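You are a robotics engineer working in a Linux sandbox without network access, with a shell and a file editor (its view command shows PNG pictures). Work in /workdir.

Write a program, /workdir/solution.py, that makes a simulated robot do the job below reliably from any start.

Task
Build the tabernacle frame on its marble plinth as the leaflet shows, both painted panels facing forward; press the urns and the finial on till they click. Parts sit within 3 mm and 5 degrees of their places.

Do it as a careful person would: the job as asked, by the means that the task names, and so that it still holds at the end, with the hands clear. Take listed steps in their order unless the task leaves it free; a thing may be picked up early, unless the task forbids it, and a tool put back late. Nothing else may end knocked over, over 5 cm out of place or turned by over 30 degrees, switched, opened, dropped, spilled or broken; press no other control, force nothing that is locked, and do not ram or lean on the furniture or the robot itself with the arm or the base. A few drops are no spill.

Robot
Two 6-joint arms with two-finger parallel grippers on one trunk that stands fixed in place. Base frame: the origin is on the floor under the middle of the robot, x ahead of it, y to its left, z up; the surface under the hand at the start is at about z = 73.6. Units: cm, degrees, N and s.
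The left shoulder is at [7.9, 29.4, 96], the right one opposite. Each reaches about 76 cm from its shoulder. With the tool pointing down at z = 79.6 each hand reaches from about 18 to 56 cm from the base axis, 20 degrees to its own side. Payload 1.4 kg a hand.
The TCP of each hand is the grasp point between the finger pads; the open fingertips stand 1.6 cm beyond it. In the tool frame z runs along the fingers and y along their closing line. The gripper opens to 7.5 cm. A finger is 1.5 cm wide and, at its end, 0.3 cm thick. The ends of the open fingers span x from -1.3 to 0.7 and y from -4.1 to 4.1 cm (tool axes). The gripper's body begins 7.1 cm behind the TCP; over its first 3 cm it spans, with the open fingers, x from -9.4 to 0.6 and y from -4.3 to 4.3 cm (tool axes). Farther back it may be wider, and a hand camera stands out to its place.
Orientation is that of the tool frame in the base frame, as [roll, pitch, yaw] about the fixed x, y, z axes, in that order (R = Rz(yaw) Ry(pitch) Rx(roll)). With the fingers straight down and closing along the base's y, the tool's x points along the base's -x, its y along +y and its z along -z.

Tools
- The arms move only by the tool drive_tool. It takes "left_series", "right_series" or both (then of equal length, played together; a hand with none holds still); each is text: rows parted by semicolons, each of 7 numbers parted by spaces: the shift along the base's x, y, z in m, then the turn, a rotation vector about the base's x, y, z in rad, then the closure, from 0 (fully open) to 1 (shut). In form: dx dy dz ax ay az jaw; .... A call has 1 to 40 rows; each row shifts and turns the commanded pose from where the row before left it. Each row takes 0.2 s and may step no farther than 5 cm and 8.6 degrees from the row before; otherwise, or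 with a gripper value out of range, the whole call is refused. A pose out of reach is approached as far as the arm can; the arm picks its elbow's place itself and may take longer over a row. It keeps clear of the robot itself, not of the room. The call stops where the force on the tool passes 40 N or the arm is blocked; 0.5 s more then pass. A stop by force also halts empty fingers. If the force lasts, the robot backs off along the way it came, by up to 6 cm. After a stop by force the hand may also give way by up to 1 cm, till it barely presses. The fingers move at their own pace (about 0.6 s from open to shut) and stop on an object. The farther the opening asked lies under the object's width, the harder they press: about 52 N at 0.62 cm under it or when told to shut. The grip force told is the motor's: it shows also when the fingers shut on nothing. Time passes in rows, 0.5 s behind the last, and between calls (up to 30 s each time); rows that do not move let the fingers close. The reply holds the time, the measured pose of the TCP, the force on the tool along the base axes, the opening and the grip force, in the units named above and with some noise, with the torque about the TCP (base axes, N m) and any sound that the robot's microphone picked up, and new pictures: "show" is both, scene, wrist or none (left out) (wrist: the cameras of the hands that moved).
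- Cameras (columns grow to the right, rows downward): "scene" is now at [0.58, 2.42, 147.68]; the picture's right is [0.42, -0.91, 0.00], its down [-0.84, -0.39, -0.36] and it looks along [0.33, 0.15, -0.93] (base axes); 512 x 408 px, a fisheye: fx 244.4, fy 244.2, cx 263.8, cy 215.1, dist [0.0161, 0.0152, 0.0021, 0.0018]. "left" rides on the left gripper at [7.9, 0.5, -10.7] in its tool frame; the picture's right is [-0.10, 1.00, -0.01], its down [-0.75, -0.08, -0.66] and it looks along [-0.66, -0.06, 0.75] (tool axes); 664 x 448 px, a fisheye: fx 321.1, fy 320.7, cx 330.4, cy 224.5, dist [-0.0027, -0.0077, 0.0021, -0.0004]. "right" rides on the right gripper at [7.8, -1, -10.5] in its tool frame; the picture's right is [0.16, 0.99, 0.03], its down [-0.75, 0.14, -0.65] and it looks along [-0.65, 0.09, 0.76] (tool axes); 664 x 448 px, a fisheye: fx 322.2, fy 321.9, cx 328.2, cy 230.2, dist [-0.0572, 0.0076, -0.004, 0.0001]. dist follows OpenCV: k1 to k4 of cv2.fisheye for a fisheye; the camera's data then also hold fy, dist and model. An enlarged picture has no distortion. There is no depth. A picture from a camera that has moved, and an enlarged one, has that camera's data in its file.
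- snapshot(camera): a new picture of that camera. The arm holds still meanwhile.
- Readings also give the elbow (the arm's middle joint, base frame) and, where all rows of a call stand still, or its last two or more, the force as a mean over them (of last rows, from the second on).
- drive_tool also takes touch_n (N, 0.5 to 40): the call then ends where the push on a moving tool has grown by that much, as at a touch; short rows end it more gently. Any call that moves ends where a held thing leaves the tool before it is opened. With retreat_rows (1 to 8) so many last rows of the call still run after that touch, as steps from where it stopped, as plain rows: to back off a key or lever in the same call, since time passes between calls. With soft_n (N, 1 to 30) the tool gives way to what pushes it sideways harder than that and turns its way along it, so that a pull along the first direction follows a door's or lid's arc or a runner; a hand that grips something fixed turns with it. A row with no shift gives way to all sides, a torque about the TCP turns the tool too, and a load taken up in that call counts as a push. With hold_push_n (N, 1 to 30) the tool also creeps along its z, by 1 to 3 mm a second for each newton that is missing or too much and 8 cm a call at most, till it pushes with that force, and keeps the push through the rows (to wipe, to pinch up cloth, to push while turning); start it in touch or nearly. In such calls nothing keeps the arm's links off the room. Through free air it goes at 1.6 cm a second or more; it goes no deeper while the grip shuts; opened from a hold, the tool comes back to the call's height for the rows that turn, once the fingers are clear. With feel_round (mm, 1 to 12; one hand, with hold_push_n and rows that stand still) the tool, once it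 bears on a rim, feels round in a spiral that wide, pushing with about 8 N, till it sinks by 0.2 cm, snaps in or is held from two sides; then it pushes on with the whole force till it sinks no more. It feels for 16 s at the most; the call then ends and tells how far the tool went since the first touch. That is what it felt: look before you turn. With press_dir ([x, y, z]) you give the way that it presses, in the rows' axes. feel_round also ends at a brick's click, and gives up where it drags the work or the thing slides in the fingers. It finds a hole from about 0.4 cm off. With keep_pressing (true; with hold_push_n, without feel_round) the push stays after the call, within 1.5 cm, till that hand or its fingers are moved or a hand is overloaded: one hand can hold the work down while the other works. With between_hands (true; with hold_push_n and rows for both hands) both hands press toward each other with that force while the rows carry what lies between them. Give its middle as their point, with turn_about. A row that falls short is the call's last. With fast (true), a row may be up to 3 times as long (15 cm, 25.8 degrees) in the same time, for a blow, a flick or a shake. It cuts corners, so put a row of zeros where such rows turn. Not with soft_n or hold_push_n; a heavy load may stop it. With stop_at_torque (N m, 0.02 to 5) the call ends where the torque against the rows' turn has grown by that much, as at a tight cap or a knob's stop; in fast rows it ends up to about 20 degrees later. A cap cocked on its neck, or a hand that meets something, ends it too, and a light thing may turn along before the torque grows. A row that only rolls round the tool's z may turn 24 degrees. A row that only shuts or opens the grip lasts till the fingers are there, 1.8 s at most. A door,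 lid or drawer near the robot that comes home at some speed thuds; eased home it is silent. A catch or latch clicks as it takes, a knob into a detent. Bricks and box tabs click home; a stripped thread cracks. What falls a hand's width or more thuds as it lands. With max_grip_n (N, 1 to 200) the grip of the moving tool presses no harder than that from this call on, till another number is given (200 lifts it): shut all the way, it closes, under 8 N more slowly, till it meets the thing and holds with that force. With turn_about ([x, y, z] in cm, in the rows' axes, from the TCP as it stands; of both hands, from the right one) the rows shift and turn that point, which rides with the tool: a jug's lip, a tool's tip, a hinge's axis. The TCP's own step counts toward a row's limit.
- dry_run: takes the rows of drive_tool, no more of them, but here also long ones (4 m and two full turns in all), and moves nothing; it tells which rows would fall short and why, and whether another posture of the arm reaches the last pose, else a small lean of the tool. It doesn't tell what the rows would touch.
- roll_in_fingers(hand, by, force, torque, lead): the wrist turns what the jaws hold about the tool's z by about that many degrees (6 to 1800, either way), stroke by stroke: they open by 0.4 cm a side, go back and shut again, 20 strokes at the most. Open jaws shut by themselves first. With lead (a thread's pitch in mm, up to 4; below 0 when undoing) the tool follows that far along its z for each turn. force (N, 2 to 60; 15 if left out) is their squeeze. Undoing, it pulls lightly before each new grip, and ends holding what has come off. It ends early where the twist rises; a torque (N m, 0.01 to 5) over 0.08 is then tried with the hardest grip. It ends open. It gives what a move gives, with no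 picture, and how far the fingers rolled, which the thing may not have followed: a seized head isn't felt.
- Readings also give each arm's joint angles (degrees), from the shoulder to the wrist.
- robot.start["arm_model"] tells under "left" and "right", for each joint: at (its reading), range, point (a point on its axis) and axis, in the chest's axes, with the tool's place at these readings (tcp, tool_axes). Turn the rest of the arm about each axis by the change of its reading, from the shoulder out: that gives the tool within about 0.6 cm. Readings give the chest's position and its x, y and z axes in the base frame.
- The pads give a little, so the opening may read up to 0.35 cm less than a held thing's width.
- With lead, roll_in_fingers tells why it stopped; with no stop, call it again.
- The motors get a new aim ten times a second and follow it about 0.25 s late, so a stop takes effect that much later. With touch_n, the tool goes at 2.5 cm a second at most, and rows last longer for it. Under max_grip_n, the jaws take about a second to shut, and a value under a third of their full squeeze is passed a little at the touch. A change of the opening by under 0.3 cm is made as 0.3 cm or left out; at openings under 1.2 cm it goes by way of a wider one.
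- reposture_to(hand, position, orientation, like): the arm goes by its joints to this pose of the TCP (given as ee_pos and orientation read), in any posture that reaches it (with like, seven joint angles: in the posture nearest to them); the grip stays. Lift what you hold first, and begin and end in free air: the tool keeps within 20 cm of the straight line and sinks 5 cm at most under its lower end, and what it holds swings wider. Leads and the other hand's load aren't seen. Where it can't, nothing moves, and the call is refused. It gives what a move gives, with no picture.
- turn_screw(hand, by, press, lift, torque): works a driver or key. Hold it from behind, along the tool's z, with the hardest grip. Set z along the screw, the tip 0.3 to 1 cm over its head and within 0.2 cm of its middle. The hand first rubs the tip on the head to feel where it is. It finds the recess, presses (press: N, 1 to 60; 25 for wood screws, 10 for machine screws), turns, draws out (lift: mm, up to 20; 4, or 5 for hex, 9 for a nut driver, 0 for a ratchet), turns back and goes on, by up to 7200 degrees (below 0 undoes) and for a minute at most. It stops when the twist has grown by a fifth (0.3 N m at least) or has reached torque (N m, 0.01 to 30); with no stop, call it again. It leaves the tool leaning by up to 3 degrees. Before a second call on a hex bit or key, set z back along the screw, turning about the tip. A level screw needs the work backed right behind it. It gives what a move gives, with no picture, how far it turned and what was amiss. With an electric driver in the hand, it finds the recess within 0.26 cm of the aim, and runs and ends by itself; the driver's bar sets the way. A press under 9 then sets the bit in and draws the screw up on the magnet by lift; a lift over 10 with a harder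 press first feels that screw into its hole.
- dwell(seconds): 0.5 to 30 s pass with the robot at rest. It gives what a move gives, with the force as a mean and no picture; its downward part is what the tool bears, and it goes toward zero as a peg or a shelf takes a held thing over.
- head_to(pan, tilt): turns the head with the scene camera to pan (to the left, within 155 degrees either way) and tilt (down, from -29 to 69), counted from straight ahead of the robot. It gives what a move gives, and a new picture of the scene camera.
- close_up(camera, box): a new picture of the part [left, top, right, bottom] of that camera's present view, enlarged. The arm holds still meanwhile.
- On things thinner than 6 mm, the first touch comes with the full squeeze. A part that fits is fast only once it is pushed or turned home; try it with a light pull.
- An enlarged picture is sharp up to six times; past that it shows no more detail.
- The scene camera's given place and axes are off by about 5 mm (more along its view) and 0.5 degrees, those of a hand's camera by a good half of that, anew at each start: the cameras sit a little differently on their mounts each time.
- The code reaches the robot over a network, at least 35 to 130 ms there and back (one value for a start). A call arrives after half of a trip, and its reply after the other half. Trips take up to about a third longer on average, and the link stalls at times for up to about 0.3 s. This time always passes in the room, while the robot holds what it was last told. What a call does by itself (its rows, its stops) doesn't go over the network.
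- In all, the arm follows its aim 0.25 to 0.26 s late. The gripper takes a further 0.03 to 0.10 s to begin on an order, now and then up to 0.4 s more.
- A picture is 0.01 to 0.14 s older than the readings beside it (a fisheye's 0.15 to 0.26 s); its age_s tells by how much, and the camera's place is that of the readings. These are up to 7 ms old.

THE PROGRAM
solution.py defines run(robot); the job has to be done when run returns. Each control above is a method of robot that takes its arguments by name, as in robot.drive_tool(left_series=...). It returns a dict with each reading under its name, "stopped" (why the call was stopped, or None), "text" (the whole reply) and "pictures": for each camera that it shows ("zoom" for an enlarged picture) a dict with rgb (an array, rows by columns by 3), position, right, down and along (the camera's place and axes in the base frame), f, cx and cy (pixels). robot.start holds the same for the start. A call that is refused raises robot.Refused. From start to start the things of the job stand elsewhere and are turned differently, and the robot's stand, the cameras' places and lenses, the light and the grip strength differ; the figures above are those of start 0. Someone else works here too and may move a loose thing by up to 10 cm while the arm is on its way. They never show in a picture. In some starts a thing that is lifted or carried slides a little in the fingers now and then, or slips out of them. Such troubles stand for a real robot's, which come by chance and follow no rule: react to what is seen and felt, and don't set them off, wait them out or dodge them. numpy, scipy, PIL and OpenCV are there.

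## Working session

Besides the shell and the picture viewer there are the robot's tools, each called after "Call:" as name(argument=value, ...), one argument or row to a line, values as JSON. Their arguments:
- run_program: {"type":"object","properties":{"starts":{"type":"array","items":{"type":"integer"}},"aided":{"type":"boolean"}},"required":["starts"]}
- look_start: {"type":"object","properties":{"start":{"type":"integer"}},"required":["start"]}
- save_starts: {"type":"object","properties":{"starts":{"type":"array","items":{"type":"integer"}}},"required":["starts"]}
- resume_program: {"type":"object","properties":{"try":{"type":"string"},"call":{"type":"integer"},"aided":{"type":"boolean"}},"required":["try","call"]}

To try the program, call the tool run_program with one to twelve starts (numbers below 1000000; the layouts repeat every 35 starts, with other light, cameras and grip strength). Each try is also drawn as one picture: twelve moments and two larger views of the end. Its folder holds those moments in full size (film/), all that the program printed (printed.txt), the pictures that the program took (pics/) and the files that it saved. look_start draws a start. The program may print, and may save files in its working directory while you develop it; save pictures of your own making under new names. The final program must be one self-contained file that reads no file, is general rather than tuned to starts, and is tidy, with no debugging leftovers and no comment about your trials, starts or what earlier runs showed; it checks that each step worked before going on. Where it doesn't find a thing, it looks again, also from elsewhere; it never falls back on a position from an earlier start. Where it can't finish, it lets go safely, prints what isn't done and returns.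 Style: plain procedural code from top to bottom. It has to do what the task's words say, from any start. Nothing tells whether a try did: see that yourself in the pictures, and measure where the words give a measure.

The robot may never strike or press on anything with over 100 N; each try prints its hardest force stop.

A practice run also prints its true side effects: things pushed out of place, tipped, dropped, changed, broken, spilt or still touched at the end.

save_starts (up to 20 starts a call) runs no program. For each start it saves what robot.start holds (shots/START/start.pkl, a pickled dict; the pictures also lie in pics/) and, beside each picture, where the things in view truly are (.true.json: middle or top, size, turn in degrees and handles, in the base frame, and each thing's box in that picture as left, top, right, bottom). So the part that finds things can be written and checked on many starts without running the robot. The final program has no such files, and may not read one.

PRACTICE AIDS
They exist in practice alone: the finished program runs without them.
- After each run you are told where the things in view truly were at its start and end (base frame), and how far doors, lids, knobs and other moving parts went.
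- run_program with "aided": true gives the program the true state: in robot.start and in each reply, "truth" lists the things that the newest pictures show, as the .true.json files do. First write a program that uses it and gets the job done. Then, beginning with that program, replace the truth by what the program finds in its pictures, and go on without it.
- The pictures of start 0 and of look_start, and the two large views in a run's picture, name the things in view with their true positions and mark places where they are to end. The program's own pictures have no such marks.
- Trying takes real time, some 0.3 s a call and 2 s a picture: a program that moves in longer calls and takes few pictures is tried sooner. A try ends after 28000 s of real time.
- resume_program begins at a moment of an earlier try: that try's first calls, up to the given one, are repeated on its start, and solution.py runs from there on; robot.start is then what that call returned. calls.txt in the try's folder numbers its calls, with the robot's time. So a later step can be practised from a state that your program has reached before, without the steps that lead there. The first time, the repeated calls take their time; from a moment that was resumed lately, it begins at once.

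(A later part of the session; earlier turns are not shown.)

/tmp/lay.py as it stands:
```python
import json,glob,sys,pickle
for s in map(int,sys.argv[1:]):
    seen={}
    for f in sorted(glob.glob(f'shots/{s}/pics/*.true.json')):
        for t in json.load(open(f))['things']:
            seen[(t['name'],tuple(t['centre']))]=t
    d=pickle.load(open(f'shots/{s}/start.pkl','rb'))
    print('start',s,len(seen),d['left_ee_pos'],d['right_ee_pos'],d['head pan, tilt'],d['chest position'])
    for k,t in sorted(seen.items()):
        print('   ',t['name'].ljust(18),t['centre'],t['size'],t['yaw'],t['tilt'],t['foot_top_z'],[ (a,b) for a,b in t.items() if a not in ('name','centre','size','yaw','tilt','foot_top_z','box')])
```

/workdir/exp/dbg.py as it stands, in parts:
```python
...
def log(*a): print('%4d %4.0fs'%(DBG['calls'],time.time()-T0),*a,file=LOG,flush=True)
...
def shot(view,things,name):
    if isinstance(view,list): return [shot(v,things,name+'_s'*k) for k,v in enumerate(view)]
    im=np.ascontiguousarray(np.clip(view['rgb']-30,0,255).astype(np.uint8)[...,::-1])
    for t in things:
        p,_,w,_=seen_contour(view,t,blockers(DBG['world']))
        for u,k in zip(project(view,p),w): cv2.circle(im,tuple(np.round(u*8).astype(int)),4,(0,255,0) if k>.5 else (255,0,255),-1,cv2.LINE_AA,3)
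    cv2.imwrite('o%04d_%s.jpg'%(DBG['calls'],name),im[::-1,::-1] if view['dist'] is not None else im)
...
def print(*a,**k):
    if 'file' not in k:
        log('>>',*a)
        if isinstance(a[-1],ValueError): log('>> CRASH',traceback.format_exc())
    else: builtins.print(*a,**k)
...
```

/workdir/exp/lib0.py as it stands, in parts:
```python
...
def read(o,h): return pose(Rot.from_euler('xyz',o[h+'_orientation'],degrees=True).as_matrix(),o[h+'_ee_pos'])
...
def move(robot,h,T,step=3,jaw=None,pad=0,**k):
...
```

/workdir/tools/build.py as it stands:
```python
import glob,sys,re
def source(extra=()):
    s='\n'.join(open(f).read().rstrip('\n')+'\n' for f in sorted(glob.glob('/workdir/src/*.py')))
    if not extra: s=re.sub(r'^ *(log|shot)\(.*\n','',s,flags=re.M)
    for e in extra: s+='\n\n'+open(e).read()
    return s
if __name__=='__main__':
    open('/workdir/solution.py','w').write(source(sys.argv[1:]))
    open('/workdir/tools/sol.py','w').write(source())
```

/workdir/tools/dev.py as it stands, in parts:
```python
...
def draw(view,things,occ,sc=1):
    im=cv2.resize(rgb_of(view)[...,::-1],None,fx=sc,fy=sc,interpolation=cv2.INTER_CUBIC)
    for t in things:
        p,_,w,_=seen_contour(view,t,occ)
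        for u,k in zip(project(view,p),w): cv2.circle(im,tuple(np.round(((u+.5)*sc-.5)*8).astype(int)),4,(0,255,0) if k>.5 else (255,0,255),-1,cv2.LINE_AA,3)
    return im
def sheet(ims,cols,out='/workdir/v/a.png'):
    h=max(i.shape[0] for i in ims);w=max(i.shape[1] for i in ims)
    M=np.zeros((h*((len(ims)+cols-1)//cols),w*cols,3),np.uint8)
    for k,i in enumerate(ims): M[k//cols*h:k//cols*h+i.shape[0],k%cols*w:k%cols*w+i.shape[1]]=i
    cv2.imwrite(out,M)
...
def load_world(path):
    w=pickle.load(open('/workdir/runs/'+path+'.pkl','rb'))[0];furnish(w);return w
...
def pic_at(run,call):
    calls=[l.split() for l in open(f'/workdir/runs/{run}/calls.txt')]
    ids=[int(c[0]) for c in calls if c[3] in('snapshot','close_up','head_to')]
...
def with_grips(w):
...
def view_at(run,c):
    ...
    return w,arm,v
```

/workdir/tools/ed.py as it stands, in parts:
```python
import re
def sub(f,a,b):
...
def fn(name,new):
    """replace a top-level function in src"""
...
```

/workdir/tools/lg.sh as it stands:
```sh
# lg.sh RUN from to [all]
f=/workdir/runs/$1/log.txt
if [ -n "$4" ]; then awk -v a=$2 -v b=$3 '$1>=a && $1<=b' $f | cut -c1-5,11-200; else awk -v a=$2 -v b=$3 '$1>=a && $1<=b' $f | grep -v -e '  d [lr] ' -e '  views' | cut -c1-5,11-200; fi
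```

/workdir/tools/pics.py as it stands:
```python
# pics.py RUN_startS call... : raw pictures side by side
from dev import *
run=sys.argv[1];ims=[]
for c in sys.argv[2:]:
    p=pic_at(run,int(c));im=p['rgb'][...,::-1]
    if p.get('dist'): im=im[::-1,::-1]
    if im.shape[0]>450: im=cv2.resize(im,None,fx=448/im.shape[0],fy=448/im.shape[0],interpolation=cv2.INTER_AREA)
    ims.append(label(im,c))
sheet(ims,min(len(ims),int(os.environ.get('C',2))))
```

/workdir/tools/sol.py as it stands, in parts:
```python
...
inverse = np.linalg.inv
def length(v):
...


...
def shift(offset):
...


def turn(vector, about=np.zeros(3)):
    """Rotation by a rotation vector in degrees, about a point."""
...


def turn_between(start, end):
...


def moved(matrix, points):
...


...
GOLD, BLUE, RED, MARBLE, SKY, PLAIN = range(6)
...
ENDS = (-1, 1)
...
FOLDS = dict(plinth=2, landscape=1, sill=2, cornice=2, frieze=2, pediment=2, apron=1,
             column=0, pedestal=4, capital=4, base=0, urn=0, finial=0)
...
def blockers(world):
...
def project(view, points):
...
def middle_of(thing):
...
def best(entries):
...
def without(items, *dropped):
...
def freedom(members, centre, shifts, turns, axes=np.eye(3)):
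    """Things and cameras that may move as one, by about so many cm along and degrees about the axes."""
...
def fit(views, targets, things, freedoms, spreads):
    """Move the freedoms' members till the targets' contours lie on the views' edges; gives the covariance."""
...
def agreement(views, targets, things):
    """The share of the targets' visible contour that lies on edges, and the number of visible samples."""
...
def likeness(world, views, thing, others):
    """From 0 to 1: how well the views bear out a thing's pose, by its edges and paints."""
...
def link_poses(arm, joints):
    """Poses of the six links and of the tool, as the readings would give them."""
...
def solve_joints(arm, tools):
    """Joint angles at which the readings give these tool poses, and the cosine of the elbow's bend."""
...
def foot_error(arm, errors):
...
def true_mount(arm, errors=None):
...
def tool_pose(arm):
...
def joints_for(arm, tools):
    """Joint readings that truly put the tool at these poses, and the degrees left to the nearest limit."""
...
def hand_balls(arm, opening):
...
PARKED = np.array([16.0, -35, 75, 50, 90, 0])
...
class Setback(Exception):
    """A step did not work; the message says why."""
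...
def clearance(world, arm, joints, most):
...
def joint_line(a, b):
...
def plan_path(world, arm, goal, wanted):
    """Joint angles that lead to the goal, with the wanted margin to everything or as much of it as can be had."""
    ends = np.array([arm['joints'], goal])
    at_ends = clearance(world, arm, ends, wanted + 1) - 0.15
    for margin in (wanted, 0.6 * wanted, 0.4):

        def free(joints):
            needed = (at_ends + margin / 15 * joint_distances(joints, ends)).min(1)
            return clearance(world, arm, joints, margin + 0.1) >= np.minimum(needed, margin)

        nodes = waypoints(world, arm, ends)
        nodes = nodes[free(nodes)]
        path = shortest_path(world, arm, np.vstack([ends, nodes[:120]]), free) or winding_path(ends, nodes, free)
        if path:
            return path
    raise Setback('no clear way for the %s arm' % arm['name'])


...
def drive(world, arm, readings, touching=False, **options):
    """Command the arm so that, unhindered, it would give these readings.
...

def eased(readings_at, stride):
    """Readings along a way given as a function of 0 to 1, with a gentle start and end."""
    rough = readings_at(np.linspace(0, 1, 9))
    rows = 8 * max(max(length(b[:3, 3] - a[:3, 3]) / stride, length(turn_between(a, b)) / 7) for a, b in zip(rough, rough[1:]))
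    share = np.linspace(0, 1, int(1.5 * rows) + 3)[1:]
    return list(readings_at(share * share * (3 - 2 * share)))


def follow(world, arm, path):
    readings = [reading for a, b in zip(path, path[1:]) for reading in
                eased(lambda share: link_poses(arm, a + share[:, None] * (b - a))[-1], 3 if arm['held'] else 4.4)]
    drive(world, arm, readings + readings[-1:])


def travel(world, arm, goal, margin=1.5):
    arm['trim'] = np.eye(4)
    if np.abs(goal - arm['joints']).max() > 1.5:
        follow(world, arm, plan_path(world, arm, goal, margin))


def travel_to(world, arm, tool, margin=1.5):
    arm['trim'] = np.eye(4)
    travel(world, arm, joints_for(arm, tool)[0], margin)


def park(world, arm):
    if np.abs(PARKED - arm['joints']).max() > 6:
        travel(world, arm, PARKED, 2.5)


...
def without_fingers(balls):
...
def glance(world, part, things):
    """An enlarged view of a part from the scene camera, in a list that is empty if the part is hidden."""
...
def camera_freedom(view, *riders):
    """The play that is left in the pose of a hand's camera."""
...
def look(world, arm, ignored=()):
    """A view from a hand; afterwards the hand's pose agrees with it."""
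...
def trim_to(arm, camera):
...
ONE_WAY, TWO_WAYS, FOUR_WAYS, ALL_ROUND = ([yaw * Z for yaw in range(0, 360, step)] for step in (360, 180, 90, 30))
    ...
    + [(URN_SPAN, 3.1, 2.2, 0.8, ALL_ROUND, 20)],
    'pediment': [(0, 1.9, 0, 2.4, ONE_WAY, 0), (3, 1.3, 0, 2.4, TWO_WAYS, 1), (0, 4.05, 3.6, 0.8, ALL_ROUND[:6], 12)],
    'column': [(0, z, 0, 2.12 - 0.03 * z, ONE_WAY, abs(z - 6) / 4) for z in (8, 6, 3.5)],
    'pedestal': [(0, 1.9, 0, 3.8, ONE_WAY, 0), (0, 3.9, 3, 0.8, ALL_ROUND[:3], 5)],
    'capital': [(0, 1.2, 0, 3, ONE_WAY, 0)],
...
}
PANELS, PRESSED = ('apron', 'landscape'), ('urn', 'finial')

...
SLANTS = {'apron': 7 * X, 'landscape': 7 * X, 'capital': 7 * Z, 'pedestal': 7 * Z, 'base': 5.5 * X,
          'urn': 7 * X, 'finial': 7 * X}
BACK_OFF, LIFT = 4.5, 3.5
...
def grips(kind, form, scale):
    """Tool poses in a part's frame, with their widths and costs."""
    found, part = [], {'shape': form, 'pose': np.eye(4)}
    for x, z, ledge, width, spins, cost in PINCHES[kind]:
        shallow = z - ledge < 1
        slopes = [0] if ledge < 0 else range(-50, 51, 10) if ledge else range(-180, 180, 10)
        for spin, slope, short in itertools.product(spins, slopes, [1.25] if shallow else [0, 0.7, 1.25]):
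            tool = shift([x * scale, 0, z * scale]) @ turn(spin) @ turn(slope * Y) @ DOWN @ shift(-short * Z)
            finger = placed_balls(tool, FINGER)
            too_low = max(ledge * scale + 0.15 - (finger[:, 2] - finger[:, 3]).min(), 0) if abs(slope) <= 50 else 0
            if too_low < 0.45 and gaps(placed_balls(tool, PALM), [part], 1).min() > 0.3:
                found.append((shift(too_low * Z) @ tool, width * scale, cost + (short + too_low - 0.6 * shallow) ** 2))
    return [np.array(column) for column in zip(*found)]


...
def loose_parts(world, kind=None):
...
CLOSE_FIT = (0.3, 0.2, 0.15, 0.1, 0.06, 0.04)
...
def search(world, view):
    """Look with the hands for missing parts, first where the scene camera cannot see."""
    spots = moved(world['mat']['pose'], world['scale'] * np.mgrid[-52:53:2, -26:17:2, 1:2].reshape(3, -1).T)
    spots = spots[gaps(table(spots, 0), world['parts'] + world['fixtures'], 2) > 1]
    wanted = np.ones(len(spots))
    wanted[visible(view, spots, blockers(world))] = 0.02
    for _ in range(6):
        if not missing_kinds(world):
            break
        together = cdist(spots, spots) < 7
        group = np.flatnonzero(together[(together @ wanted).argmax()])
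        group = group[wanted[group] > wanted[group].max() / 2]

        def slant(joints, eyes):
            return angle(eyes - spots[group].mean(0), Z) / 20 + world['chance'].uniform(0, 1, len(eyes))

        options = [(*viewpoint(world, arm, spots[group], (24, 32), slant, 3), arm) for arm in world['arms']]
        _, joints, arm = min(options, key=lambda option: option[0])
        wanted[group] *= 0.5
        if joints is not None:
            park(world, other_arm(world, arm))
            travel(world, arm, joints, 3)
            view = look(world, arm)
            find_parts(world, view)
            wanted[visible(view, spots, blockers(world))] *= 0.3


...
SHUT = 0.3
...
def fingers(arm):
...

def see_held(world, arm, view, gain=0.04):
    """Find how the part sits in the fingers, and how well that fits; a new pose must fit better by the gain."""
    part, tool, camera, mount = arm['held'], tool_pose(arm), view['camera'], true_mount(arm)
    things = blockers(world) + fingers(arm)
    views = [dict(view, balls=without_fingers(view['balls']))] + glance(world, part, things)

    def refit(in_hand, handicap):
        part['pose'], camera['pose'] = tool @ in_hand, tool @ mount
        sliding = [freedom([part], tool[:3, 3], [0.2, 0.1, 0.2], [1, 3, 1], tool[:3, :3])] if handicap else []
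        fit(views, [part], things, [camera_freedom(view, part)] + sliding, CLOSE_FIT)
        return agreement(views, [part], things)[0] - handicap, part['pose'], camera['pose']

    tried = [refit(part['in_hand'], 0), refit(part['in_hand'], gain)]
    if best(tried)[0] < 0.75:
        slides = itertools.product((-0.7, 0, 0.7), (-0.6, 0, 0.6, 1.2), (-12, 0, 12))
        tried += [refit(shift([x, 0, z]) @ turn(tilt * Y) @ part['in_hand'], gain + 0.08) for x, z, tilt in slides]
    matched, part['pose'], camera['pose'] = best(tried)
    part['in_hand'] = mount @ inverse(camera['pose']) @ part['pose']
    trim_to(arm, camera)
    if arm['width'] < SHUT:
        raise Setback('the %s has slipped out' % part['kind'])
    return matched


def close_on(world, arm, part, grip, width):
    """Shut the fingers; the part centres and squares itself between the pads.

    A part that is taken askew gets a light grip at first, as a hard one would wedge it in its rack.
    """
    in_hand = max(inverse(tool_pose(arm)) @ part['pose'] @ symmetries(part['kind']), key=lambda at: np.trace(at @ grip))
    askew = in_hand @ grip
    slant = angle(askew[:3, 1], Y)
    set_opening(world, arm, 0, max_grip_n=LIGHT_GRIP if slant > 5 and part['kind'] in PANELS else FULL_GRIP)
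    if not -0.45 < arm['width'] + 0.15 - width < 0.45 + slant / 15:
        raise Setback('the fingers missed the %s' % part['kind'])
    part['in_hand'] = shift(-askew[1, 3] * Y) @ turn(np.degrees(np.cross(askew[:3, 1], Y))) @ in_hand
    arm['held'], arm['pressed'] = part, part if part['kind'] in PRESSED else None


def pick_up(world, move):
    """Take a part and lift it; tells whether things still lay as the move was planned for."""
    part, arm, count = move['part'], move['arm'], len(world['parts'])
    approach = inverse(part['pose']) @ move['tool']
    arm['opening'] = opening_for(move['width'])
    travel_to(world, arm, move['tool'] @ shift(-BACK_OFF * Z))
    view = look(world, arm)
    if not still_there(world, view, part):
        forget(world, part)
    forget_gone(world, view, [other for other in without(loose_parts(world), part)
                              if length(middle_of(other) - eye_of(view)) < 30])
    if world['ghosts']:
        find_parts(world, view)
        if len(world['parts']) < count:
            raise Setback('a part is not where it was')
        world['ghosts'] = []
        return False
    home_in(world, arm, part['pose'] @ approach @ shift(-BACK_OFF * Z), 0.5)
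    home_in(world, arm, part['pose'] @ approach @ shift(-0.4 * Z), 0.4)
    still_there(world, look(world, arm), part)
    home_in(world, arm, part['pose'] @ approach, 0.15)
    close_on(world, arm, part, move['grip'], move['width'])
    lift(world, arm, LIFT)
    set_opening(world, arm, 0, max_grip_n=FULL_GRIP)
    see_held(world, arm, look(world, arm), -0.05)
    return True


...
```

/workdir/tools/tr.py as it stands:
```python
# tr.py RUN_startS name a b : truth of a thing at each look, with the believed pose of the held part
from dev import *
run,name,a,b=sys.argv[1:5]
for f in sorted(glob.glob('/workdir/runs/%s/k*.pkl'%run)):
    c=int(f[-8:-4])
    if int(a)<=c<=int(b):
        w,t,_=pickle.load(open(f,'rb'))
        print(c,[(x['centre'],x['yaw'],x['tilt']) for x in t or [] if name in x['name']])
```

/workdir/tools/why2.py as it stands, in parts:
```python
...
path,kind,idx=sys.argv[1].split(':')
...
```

View /workdir/v/a.png

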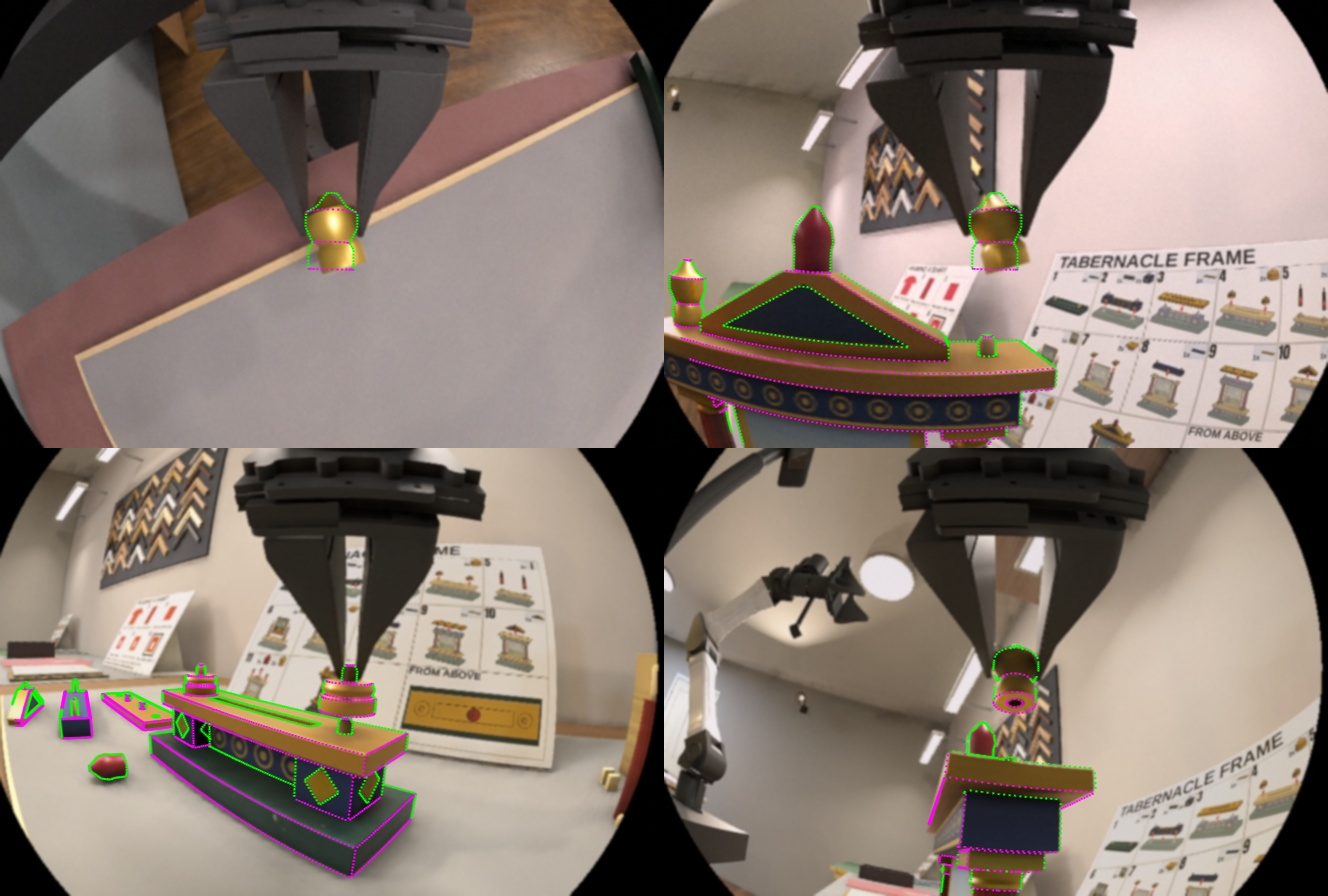

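```bash
cd /workdir/tools; cat > heldset.py <<'EOF'
# cases of held parts: (run, call of look)
from dev import *
import re
class Fake:
    def __init__(s,run,c): s.run=run;s.c=c
    def close_up(s,**k):
        p=pic_at(s.run,s.c+1);return {'pictures':{'zoom':p}}
def cases(runs):
    for d in sorted(sum([glob.glob('/workdir/runs/'+a+'*') for a in runs],[])):
        run=d.split('/')[-1];n=0;look=None
        for l in open(d+'/log.txt'):
            t=l[11:].strip()
            if t.startswith('=='): n=0
            if t.startswith('look'): look=int(l[:4])
            if t.startswith('held'):
                n+=1
                if n in(1,3): yield run,look,int(l[:4])>look,t.split()[1],float(t.split()[2][1:])
def prep(run,c,zoom):
    w,arm,v=view_at(run,c);w['robot']=Fake(run,c);part=arm['held']
    things=blockers(w)+fingers(arm)
    g=glance(w,part,things) if zoom else []
    return w,arm,v,g
EOF
cat > t.py <<'EOF'
from heldset import *
w,arm,v,g=prep('032_start17',160,False)
part=arm['held'];things=blockers(w)+fingers(arm);views=[dict(v,balls=without_fingers(v['balls']))]
tool,camera,mount=tool_pose(arm),v['camera'],true_mount(arm)
ims=[]
for x,z,tilt in [(0,0,0),(-.7,-.6,-12),(-.7,0,0),(-.7,-.6,0)]:
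    part['pose'],camera['pose']=tool@shift([x,0,z])@turn(tilt*Y)@part['in_hand'],tool@mount
    fit(views,[part],things,[camera_freedom(v,part),freedom([part], tool[:3, 3], [0.2, 0.1, 0.2], [1, 3, 1], tool[:3, :3])],CLOSE_FIT)
    print(agreement(views,[part],things),likeness(w,views,part,without(things,part)))
    u=project(v,middle_of(part)).astype(int)
    ims.append(draw(views[0],[part],things,3)[3*u[1]-220:3*u[1]+200,3*u[0]-200:3*u[0]+200][::-1,::-1])
sheet(ims[:2]+[cv2.resize(np.dstack([views[0]['paints'][BLUE]*255]*3).astype(np.uint8),None,fx=3,fy=3)[3*u[1]-220:3*u[1]+200,3*u[0]-200:3*u[0]+200][::-1,::-1]],3)
EOF
python t.py
```

```text
(np.float64(0.3851963746223565), np.float64(52.959999999999994)) 0.2991606113422487
(np.float64(0.6835443037974683), np.float64(23.7)) 0.1685586606625525
(np.float64(0.4142335766423358), np.float64(54.8)) 0.27967428393936017
(np.float64(0.1778242677824268), np.float64(47.8)) 0.10183683190006532
```

View /workdir/v/a.png

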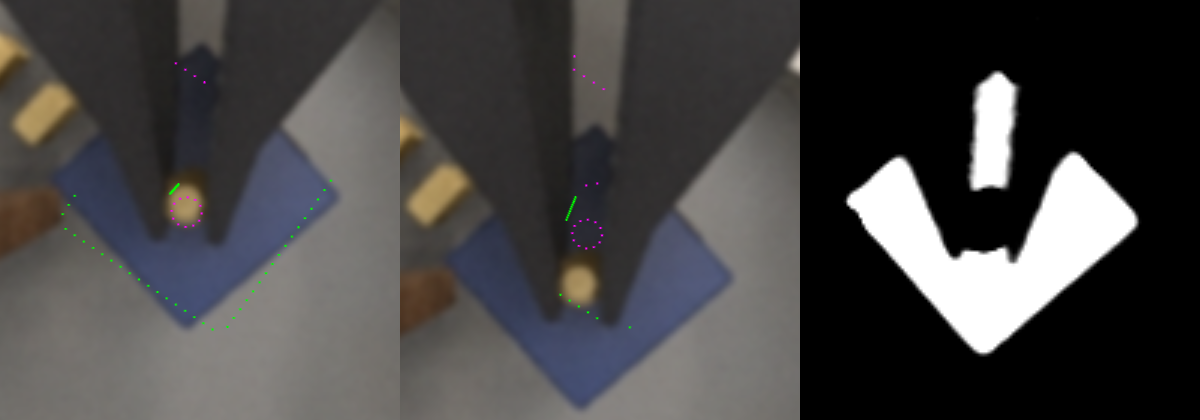

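```bash
cd /workdir/tools; cat > theld.py <<'EOF'
from heldset import *
rng=np.random.default_rng(0)
cs=list(cases(['032','031_start1']));cs=[c for k,c in enumerate(cs) if c[4]>.62 and (k%5==0 or c[4]<.8) and not(c[0].endswith('17') and c[1]>150)]
cs=cs[int(sys.argv[1])::2]
R=[]
for run,c,zoom,kind,m in cs:
    try: w,arm,v,g=prep(run,c,zoom)
    except Exception as e: print('skip',run,c,e);continue
    part=arm['held'];things=blockers(w)+fingers(arm);views=[dict(v,balls=without_fingers(v['balls']))]+g
    tool,camera,mount=tool_pose(arm),v['camera'],true_mount(arm)
    def refit(h,free=True,wide=1):
        part['pose'],camera['pose']=tool@h,tool@mount
        fit(views,[part],things,[camera_freedom(v,part)]+[freedom([part], tool[:3, 3], [0.2, 0.1, 0.2], [1, 3, 1], tool[:3, :3])]*free,CLOSE_FIT)
        return agreement(views,[part],things)[0],likeness(w,views,part,without(things,part)),mount@inverse(camera['pose'])@part['pose']
    m0,l0,h0=refit(part['in_hand'])
    pts=part['shape']['corners']
    def err(h):
        if FOLDS[kind]==0: p=np.array([[0,0,0],[0,0,2.]])
        else: p=pts
        return length(moved(h,p)-moved(h0,p)).max()
    T=[refit(shift([x,0,z])@turn(t*Y)@h0) for x,z,t in itertools.product((-0.7,0,0.7),(-0.6,0,0.6,1.2),(-12,0,12))]
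    far=[(a,b,err(h)) for a,b,h in T if err(h)>.45] or [(0,0,0)]
    fm=max(far,key=lambda e:e[0]);fl=max(far,key=lambda e:e[1])
    print(run,c,kind,len(views),'m %.2f far %.2f (%.1f) | l %.2f far %.2f (%.1f)'%(m0,fm[0],fm[2],l0,fl[1],fl[2]),flush=True)
EOF
(python theld.py 0 > /tmp/h0 2>&1 & python theld.py 1 > /tmp/h1 2>&1; wait); cat /tmp/h0 /tmp/h1 | wc -l; cat /tmp/h0 /tmp/h1 | awk '$8>$6-0.02 || $14>$12-0.02 || $12<0.55'
```

```text
88
031_start10 242 base 1 m 0.73 far 0.77 (0.7) | l 0.57 far 0.63 (0.6)
031_start11 537 urn 1 m 0.95 far 0.95 (0.5) | l 0.76 far 0.76 (0.5)
031_start13 60 apron 2 m 0.95 far 0.93 (0.5) | l 0.78 far 0.88 (0.5)
031_start13 597 urn 1 m 0.86 far 0.94 (0.7) | l 0.83 far 0.89 (0.7)
031_start14 196 base 1 m 0.83 far 0.82 (0.5) | l 0.79 far 0.73 (0.5)
031_start14 379 capital 1 m 0.92 far 0.93 (0.5) | l 0.84 far 0.87 (0.5)
032_start16 115 apron 2 m 0.74 far 0.83 (0.9) | l 0.60 far 0.62 (0.9)
032_start19 683 urn 1 m 0.73 far 0.79 (0.6) | l 0.67 far 0.74 (0.6)
032_start44 433 capital 2 m 0.82 far 0.79 (0.5) | l 0.66 far 0.67 (0.5)
032_start47 256 base 1 m 0.74 far 0.76 (0.6) | l 0.69 far 0.71 (0.6)
032_start49 199 base 1 m 0.77 far 0.78 (0.5) | l 0.71 far 0.74 (0.5)
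031_start10 238 base 1 m 0.74 far 0.77 (0.5) | l 0.65 far 0.63 (0.5)
031_start10 494 frieze 2 m 0.96 far 0.95 (0.5) | l 0.94 far 0.92 (0.5)
031_start10 609 finial 2 m 0.61 far 0.87 (0.5) | l 0.58 far 0.81 (0.5)
031_start10 751 urn 1 m 0.92 far 0.92 (0.5) | l 0.85 far 0.85 (0.5)
031_start11 502 finial 1 m 0.80 far 0.84 (0.8) | l 0.69 far 0.72 (0.8)
031_start14 305 landscape 2 m 0.99 far 0.98 (0.5) | l 0.96 far 0.96 (0.5)
032_start15 706 urn 1 m 0.80 far 0.78 (0.6) | l 0.66 far 0.67 (0.6)
032_start19 272 base 1 m 0.87 far 0.85 (0.6) | l 0.61 far 0.71 (0.9)
032_start19 455 capital 1 m 0.98 far 0.97 (0.6) | l 0.91 far 0.92 (0.6)
032_start44 403 capital 2 m 0.77 far 0.74 (0.7) | l 0.67 far 0.66 (0.7)
032_start47 252 base 1 m 0.79 far 0.78 (0.7) | l 0.74 far 0.74 (0.7)
032_start47 310 column 1 m 0.88 far 0.87 (2.1) | l 0.83 far 0.83 (0.5)
```

```bash
cd /workdir/tools; cat > e.py <<'EOF'
from ed import *
fn('see_held','''
def see_held(world, arm, view, guesses=()):
    """Find how the part sits in the fingers, and how well its edges fit; unless guessed, a new pose must fit better."""
    part, tool, camera, mount = arm['held'], tool_pose(arm), view['camera'], true_mount(arm)
    things = blockers(world) + fingers(arm)
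    views = [dict(view, balls=without_fingers(view['balls']))] + glance(world, part, things)

    def refit(in_hand, handicap):
        part['pose'], camera['pose'] = tool @ in_hand, tool @ mount
        sliding = [freedom([part], tool[:3, 3], [0.2, 0.1, 0.2], [1, 3, 1], tool[:3, :3])] if handicap else []
        fit(views, [part], things, [camera_freedom(view, part)] + sliding, CLOSE_FIT)
        score = likeness(world, views, part, without(things, part)) - handicap
        return score, agreement(views, [part], things)[0], part['pose'], camera['pose']

    tried = [refit(part['in_hand'], 0), refit(part['in_hand'], 0.04)]
    tried += [refit(guess, 0.04 if k else -0.05) for k, guess in enumerate(guesses)]
    if best(tried)[1] < 0.75:
        slips = [shift([x, 0, z]) @ turn(tilt * Y) for x in (-0.7, 0, 0.7) for z in (-0.6, 0, 0.6, 1.2)
                 for tilt in (-12, 0, 12)] + [turn(end * tilt) for end in ENDS for tilt in (12 * X, 12 * Z, 26 * Y)]
        tried += [refit(slip @ part['in_hand'], 0.11) for slip in slips]
    _, matched, part['pose'], camera['pose'] = best(tried)
    part['in_hand'] = mount @ inverse(camera['pose']) @ part['pose']
    trim_to(arm, camera)
    log('  views', [np.array(agreement([v], [part], things)) for v in views], np.array([t[0] for t in tried[:6]]), len(tried))
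    shot(views, world['parts'], part['kind'])
    if arm['width'] < SHUT:
        raise Setback('the %s has slipped out' % part['kind'])
    return matched
''')
sub('85','''    """Shut the fingers; the part centres and squares itself between the pads.

    A part that is taken askew gets a light grip at first, as a hard one would wedge it in its rack.
    """''','''    """Shut the fingers; gives the part's likely poses in them, from squared up by the pads to as askew as it stood.

    A panel that is taken askew gets a light grip at first, as a hard one would wedge it in its rack.
    """''')
sub('85','''    part['in_hand'] = shift(-askew[1, 3] * Y) @ turn(np.degrees(np.cross(askew[:3, 1], Y))) @ in_hand
    arm['held'], arm['pressed'] = part, part if part['kind'] in PRESSED else None
''','''    guesses = [shift(-askew[1, 3] * Y) @ turn(share * np.degrees(np.cross(askew[:3, 1], Y))) @ in_hand
               for share in np.linspace(1, 0, int(slant / 5) + 1)]
    part['in_hand'], arm['held'], arm['pressed'] = guesses[0], part, part if part['kind'] in PRESSED else None
    return guesses
''')
sub('85',"    close_on(world, arm, part, move['grip'], move['width'])\n","    guesses = close_on(world, arm, part, move['grip'], move['width'])\n")
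sub('85',"look(world, arm), -0.05)","look(world, arm), guesses)")
sub('65','''def eased(readings_at, stride):''','''def eased(readings_at, stride, twist=7):''')
sub('65','''    rows = 8 * max(max(length(b[:3, 3] - a[:3, 3]) / stride, length(turn_between(a, b)) / 7) for a, b in zip(rough, rough[1:]))
''','''    rows = 8 * max(max(length((b - a)[:3, 3]) / stride, length(turn_between(a, b)) / twist)
                   for a, b in zip(rough, rough[1:]))
''')
EOF
python e.py; cat > t.py <<'EOF'
from heldset import *
for run,c,z in (('032_start17',160,0),('032_start15',667,0)):
    w,arm,v=view_at(run,c);w['robot']=Fake(run,c);h=arm['held']['in_hand']
    print(see_held(w,arm,v),turn_between(h,arm['held']['in_hand']))
EOF
python t.py
```

```text
0.6752767527675276 [-0.69  0.23 12.17]
0.8169089929994615 [  0.99   0.31 -13.97]
```

```bash
cd /workdir/tools; cat > e.py <<'EOF'
from ed import *
sub('65','''def eased(readings_at, stride, twist=7):''','''def eased(readings_at, stride):''')
fn('eased','''
def eased(readings_at, stride, paces=np.ones(9)):
    """Readings along a way given as a function of 0 to 1, with a gentle start and end; paces below 1 slow it."""
    marks = np.linspace(0, 1, len(paces))
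    rough = readings_at(marks)
    rows = np.cumsum([0] + [max(length((b - a)[:3, 3]) / stride, length(turn_between(a, b)) / 7, 1e-6) / pace
                            for a, b, pace in zip(rough, rough[1:], np.minimum(paces[1:], paces[:-1]))])
    time = np.linspace(0, 1, int(1.5 * rows[-1]) + 3)[1:]
    return list(readings_at(np.interp(time * time * (3 - 2 * time), rows / rows[-1], marks)))
''')
fn('follow','''
def follow(world, arm, path):
    """Move by the joints; as they lag unevenly, go slowly where things are near."""
    readings = []
    for a, b in zip(path, path[1:]):
        paces = np.maximum(clearance(world, arm, joint_line(a, b), 6) / 6, 0.33) if 'room' in world else np.ones(9)
        readings += eased(lambda shares: link_poses(arm, a + shares[:, None] * (b - a))[-1],
                          3 if arm['held'] else 4.4, paces)
    drive(world, arm, readings + readings[-1:])
''')
sub('65','def travel(world, arm, goal, margin=1.5):','def travel(world, arm, goal, margin=3):')
sub('65','''def travel_to(world, arm, tool, margin=1.5):''','''def travel_to(world, arm, tool):''')
sub('65','joints_for(arm, tool)[0], margin)','joints_for(arm, tool)[0])')
sub('65','travel(world, arm, PARKED, 2.5)','travel(world, arm, PARKED)')
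sub('65','for margin in (wanted, 0.6 * wanted, 0.4):','for margin in (wanted, 1.8, 1, 0.4):')
import re
for f in ('82_stock',):
    s=open('/workdir/src/%s.py'%f).read().replace('travel(world, arm, joints, 3)','travel(world, arm, joints)');open('/workdir/src/%s.py'%f,'w').write(s)
sub('80',"(0, 3.9, 3, 0.8, ALL_ROUND[:3], 5)]","(0, 3.9, 3, 0.8, [yaw * Z for yaw in range(0, 90, 15)], 5)]")
sub('80',"(3, 1.3, 0, 2.4, TWO_WAYS, 1), (0, 4.05, 3.6, 0.8, ALL_ROUND[:6], 12)],","(3, 1.3, 0, 2.4, TWO_WAYS, 1), (5.4, 0.6, 0, 2.4, TWO_WAYS, 20),\n                 (0, 4.05, 3.6, 0.8, ALL_ROUND[:6], 12)],")
sub('80',"range(-50, 51, 10) if ledge else","range(-60, 61, 10) if ledge else")
EOF
python e.py; python why.py 032_start44/w0542:pediment; python why2.py 032_start44/w0542:pediment:0; cat tplan.py allplan.sh
```

```text
032_start44/w0542 pediment [77.91 41.65 75.72] axis [-0.  0.  1.] beyond [-20.58  -5.61] pick [0 0] [inf inf]
  goal [44.31  8.62 93.94] [80 51] [1.05 1.4 ] both [inf inf]
  near []
[[ 0.77 -0.64 -0.   77.91]
 [ 0.64  0.77  0.   41.65]
 [-0.   -0.    1.   73.61]
 [ 0.    0.    0.    1.  ]] [array([ 6.  , 29.99, 95.98]), array([  6.  , -30.01,  95.98])] [array([ 1.52,  0.07, -0.91,  0.02, -0.96, -0.18]), array([ 0.89, -0.01, -0.84,  0.06, -0.6 , -0.05])] [[-148.  -88.    2.  -88.    2. -118.]
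 [ 173.  118.  175.   88.  178.  118.]]
left op 2.8 132 108 0 0 0
left op 3.6 614 150 0 0 0
right op 2.8 132 108 0 0 0
right op 3.6 614 148 0 0 0
left op 2.8 396 324 0 0 0
left op 3.6 1842 450 0 0 0
right op 2.8 396 324 0 0 0
right op 3.6 1842 444 0 0 0
from dev import *
W=pickle.load(open('/workdir/v/worlds.pkl','rb'))
def prep(s):
    w=W[s];furnish(w);w['grips']={k:grips(k,w['shapes'][k],w['scale']) for k in PINCHES}
    w.update(ghosts=[],failures=[],rearward=X,chance=np.random.default_rng(0))
    return w,the_plinth(w)
if __name__=='__main__':
  for s in map(int,sys.argv[1:]):
    w,pl=prep(s);t0=time.time()
    line=f"{s:2d}:"
    for seat in open_seats(w):
        kind=seat[0];at=seat_pose(w,seat);goal=shift(SLIDE.get(kind,0)*Z)@at
        c=loose_parts(w,kind);line+=' '
        p=c[0] if c else dict(kind=kind,shape=w['shapes'][kind],pose=at)
        if not c: line+='-'
        else:
          for _ in range(6):
            try: mv=plan_rescue(w) or plan_step(w,seat)
            except Setback: line+=f"{kind}-{'PICK' if not np.isfinite(pick_table(w,p)[0]).any() else 'LINK'}";break
            sl=length(turn_between(mv['tool'],max(mv['part']['pose']@symmetries(mv['part']['kind'])@mv['grip'],key=lambda t:np.trace(t[:3,:3].T@mv['tool'][:3,:3]))))
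            line+=f"{'' if mv['part']['kind']==kind else '('+mv['part']['kind'][:4]+')'}{mv['arm']['name'][0]}{'p' if mv['width']<.81 and mv['part']['kind']!='apron' else ''}{'/'*round(sl/12)}"+(f"{mv['cost']-6:.0f}" if mv['final'] else '+')
            mv['part']['pose']=mv['place']
            if mv['final']: p=mv['part'];break
        if not c: w['parts'].append(p)
        p['pose']=at;p['seat']=seat
    print(line,'%.0fs'%(time.time()-t0),flush=True)
cd /workdir; export OMP_NUM_THREADS=1 OPENBLAS_NUM_THREADS=1; (python tools/tplan.py $(seq 0 17) > /tmp/a.txt &  sleep 3; python tools/tplan.py $(seq 18 34) > /tmp/b.txt; wait); cat /tmp/a.txt /tmp/b.txt
```

```bash
cd /workdir/tools; cat > e.py <<'EOF'
from ed import *
sub('80',"          'urn': 7 * X, 'finial': 7 * X}","          'pediment': 7 * Z, 'urn': 7 * X, 'finial': 7 * X}")
EOF
python e.py; python why.py 032_start44/w0542:pediment; cat > t.py <<'EOF'
import lay,numpy as np
rows=[]
for s in range(35):
    for t in lay.things(s):
        c=np.array(t['centre']);d=min(np.hypot(c[0]-6,c[1]-30),np.hypot(c[0]-6,c[1]+30))
        if d>60: rows.append((round(d,1),s,t['name'],t['centre'],t['yaw']))
for r in sorted(rows)[::-1]: print(*r)
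EOF
python t.py
```

```text
032_start44/w0542 pediment [77.91 41.65 75.72] axis [-0.  0.  1.] beyond [-20.58  -5.61] pick [0 0] [inf inf]
  goal [44.31  8.62 93.94] [80 51] [1.05 1.4 ] both [inf inf]
  near []
73.1 23 blue pedestal [79.0, -25.8, 77.1] -2.0
66.9 13 column base [71.3, -15.6, 76.7] 70.0
66.4 23 gilt urn [66.2, -1.9, 75.8] -139.0
65.5 20 gilt pediment [71.1, 37.0, 76.2] -6.0
65.1 15 gilt pediment [70.6, 38.1, 76.9] -151.0
64.4 23 column capital [70.2, -34.9, 75.5] -133.0
64.0 20 column capital [69.2, -20.0, 74.9] -54.0
63.9 27 gilt urn [68.3, -15.6, 76.0] -91.0
63.8 23 landscape panel [69.4, -22.5, 80.9] -49.0
63.7 23 blue apron panel [66.0, 8.6, 76.4] 95.0
63.6 9 gilt pediment [68.4, 42.3, 76.3] -139.0
63.2 33 gilt pediment [68.3, 40.7, 77.1] 107.0
62.8 1 column base [62.6, -2.7, 76.4] 4.0
62.6 3 blue apron panel [61.4, 0.9, 76.6] 93.0
62.3 9 column base [64.3, -8.0, 75.4] -128.0
62.0 31 gilt pediment [68.0, 29.9, 77.0] 20.0
62.0 6 gilt pediment [63.7, 52.7, 77.3] -93.0
61.9 22 column capital [65.3, -12.1, 76.4] 126.0
61.4 30 gilt pediment [67.0, 37.1, 76.8] 73.0
61.4 10 gilt pediment [63.7, 50.9, 77.7] 23.0
61.2 11 column capital [63.1, -8.1, 75.1] 99.0
60.9 6 landscape panel [65.0, -15.1, 81.4] 27.0
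60.8 15 column base [60.6, -3.2, 75.9] -53.0
60.8 15 blue apron panel [63.3, 9.6, 76.4] 90.0
60.7 25 gilt pediment [66.5, 35.1, 77.3] -68.0
60.7 9 landscape panel [65.8, -19.8, 80.3] -37.0
60.4 7 gilt pediment [66.3, 25.8, 76.1] 167.0
60.3 8 blue apron panel [60.8, 4.9, 76.9] 95.0
60.2 21 column base [66.2, -30.3, 76.1] 53.0
60.1 6 blue pedestal [61.4, -6.8, 77.5] 21.0
```

```bash
cd /workdir/tools; cat > t.py <<'EOF'
from dev import *
w=with_grips(load_world('032_start44/w0542'));a=w['arms'][0];p=loose_parts(w,'pediment')[0]
g=w['grips']['pediment']
print(w['scale'])
for t,wd,c in zip(*g):
    if c>=20 and t[0,3]>0 and t[0,2]<-.5: 
        print(t[:3,3],t[:3,2],c,end=' ')
        for sl in (0,-21,21):
            k=turn(sl*Z)@t;k[:3,3]=t[:3,3];T=p['pose']@turn(180*Z)@k
            q,st=solve_joints(a,inverse(foot_error(a,a['errors']))@T);hand=hand_balls(a,3.6)
            print('%.3f %.2f'%(st,(T[2,:3]@hand[:,:3].T+T[2,3]-1.2*hand[:,3]).min()-w['mat']['pose'][2,3]),end=' | ')
        print()
EOF
python t.py
```

```text
0.93276547221051
[6.12 0.   1.18] [-0.87  0.   -0.5 ] 20.4225 0.623 -4.44 | 0.409 -4.44 | 1.083 -4.44 | 
[6.21 0.   0.99] [-0.94  0.   -0.34] 20.4225 0.628 -6.50 | 0.429 -6.50 | 1.044 -6.50 | 
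[6.27 0.   0.78] [-0.98  0.   -0.17] 20.4225 0.716 -8.95 | 0.530 -8.95 | 1.066 -8.95 | 
[6.29 0.   0.56] [-1.  0. -0.] 20.4225 0.894 -11.28 | 0.707 -11.28 | 1.236 -11.28 | 
[6.27 0.   0.34] [-0.98  0.    0.17] 20.4225 1.156 -13.38 | 0.957 -13.38 | 1.569 -13.38 | 
[6.21 0.   0.13] [-0.94  0.    0.34] 20.4225 1.480 -15.19 | 1.269 -15.19 | 1.944 -15.19 | 
[ 6.12  0.   -0.07] [-0.87  0.    0.5 ] 20.4225 1.844 -16.66 | 1.633 -16.66 | 2.297 -16.66 | 
[ 5.99  0.   -0.24] [-0.77  0.    0.64] 20.4225 2.232 -17.74 | 2.038 -17.74 | 2.627 -17.74 | 
[ 5.84  0.   -0.4 ] [-0.64  0.    0.77] 20.4225 2.630 -18.40 | 2.470 -18.40 | 2.941 -18.40 | 
[ 5.84 -0.   -0.4 ] [-0.64  0.    0.77] 20.4225 1.895 -18.19 | 1.647 -18.19 | 2.370 -18.19 | 
[ 5.99 -0.   -0.24] [-0.77  0.    0.64] 20.4225 1.548 -17.67 | 1.284 -17.67 | 2.082 -17.67 | 
[ 6.12 -0.   -0.07] [-0.87  0.    0.5 ] 20.4225 1.232 -16.69 | 0.971 -16.69 | 1.791 -16.69 | 
[ 6.21 -0.    0.13] [-0.94  0.    0.34] 20.4225 0.959 -15.27 | 0.719 -15.27 | 1.489 -15.27 | 
[ 6.27 -0.    0.34] [-0.98  0.    0.17] 20.4225 0.748 -13.47 | 0.537 -13.47 | 1.183 -13.47 | 
[ 6.29 -0.    0.56] [-1.  0. -0.] 20.4225 0.618 -11.33 | 0.431 -11.33 | 0.960 -11.33 | 
[ 6.27 -0.    0.78] [-0.98  0.   -0.17] 20.4225 0.581 -8.92 | 0.405 -8.92 | 0.916 -8.92 | 
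[ 6.21 -0.    0.99] [-0.94  0.   -0.34] 20.4225 0.633 -6.31 | 0.460 -6.31 | 0.996 -6.31 | 
[ 6.12 -0.    1.18] [-0.87  0.   -0.5 ] 20.4225 0.764 -3.58 | 0.593 -3.58 | 1.128 -3.58 | 
[ 5.99 -0.    1.61] [-0.77  0.   -0.64] 20.803608209332015 0.958 -0.58 | 0.799 -0.58 | 1.289 -0.58 | 
[ 5.84 -0.    1.75] [-0.64  0.   -0.77] 20.779739735278437 1.206 0.11 | 1.071 0.11 | 1.476 0.11 | 
```

```bash
cd /workdir/tools; cat > e.py <<'EOF'
from ed import *
sub('80',"slopes = [0] if ledge < 0 else range(-60, 61, 10) if ledge else range(-180, 180, 10)","slopes = [slope for slope in SLOPES if abs(slope) <= (0 if ledge < 0 else 60 if ledge else 180)]")
sub('80',"PANELS, PRESSED =","SLOPES = [*range(-180, 180, 10), -55, -45, 45, 55]\nPANELS, PRESSED =")
EOF
python e.py; python why.py 032_start44/w0542:pediment; cat hov.py; bash lg.sh 032_start16 130 200 | grep -v -e look -e held | cut -c1-90
```

```text
032_start44/w0542 pediment [77.91 41.65 75.72] axis [-0.  0.  1.] beyond [-20.58  -5.61] pick [1 0] [11.78   inf]
  goal [44.31  8.62 93.94] [105  75] [1.05 1.4 ] both [13.85   inf]
  near []
import glob,re,sys,numpy as np
np.set_printoptions(precision=2,suppress=True)
vec=lambda t:[np.array(x.split(),float) for x in re.findall(r'\[([^\]]*)\]',t)]
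P={};F=[]
for d in sum([glob.glob('/workdir/runs/%s_start*'%a) for a in sys.argv[1:]],[]):
    seq=[];first=True
    for l in open(d+'/log.txt'):
        t=l[11:].strip()
        if t.startswith('hov'):
            v=vec(t);seq.append(np.r_[v[1],v[2]])
            if len(seq)>1: P.setdefault(len(seq),[]).append(seq[-2:])
            if first: F.append(seq[0]);first=False
        elif t.startswith(('low','==')): seq=[];first=first or t[0]=='='
print('first',len(F),np.median(np.abs(F),0))
for k,p in sorted(P.items()):
    p=np.array(p);p=p[np.abs(p[:,:,:3]).max((1,2))<.6];print(k,len(p),(p[:,0]*p[:,1]).sum(0)/(p[:,0]**2).sum(0),p[:,0].std(0),p[:,1].std(0))
 130      low -0.40 [ 0.   -0.01 -0.04] [ 0.1 -0.1  0.2] [2. 2. 3.]
 135     seen [0.67 0.52 0.53 0.53] [-0.   -0.05 -0.  ] [-0.03  0.1   0.13] 2
 135  dump pedestal
 135  == pedestal 9 right True w3.8 tilt 20 20
 158      hov [0. 0. 0.] [0.09 0.06 0.13] [-0.2 -0.3  0.1] sight 88
 160      hov [0. 0. 0.] [ 0.09 -0.09 -0.09] [-0.1  0.1 -0.3] sight 88
 162      hov [0. 0. 0.] [ 0.08  0.01 -0.14] [ 0.1 -0.2 -0.3] sight 88
 163      low 0.40 [0.25 0.16 1.13] [ 0.7 -0.7 -0.3] [3. 4. 2.]
 166      hov [-0.01 -0.15  0.  ] [-0.02  0.04  0.15] [0.1 0.1 0.2] sight 88
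 167      low 0.40 [0.08 0.03 1.07] [ 0.6 -0.3  0.3] [3. 3. 1.]
 171      hov [0.01 0.15 0.  ] [-0.02 -0.04 -0.14] [-0.2  0.1 -0.2] sight 88
 172      low 0.40 [0.07 0.17 0.99] [ 0.1 -0.2 -0.1] [0. 0. 1.]
 173      wig      [0.02 0.17 0.94] [ 0.1 -0.  -0.1] [-2. -2. -0.]
 176      hov [-0.15  0.01  0.  ] [0.05 0.06 0.15] [ 0.2 -0.3  0.1] sight 88
 177      low 0.40 [0.09 0.18 1.12] [ 0.8 -0.8  0.1] [0. 1. 1.]
 180      hov [ 0.15 -0.01  0.  ] [-0.   -0.04 -0.06] [-0.3  0.1  0.1] sight 88
 181      low 0.40 [ 0.21 -0.03  1.15] [-0.1 -0.1  0.2] [5. 5. 4.]
 184      hov [0. 0. 0.] [ 0.08 -0.03  0.03] [ 0.2 -0.1 -0. ] sight 88
 185      low 0.40 [0.07 0.03 1.04] [ 0.6 -0.2  0.1] [-1. -1.  1.]
 186      wig      [0.02 0.08 0.48] [0.7 0.1 0.2] [3. 3. 1.]
 187      low -0.32 [-0.    0.13  0.12] [ 0.8 -0.   0.2] [2. 2. 1.]
 188      low -0.40 [0.02 0.1  0.08] [ 0.8 -0.   0.1] [-4. -3.  0.]
 193     seen [0.64 0.49 0.15 0.48] [ 0.04  0.05 -0.  ] [-0.31  0.13 -0.37] 2
 193  dump pedestal
 193  == pedestal 10 right True w3.8 tilt 30 30
```

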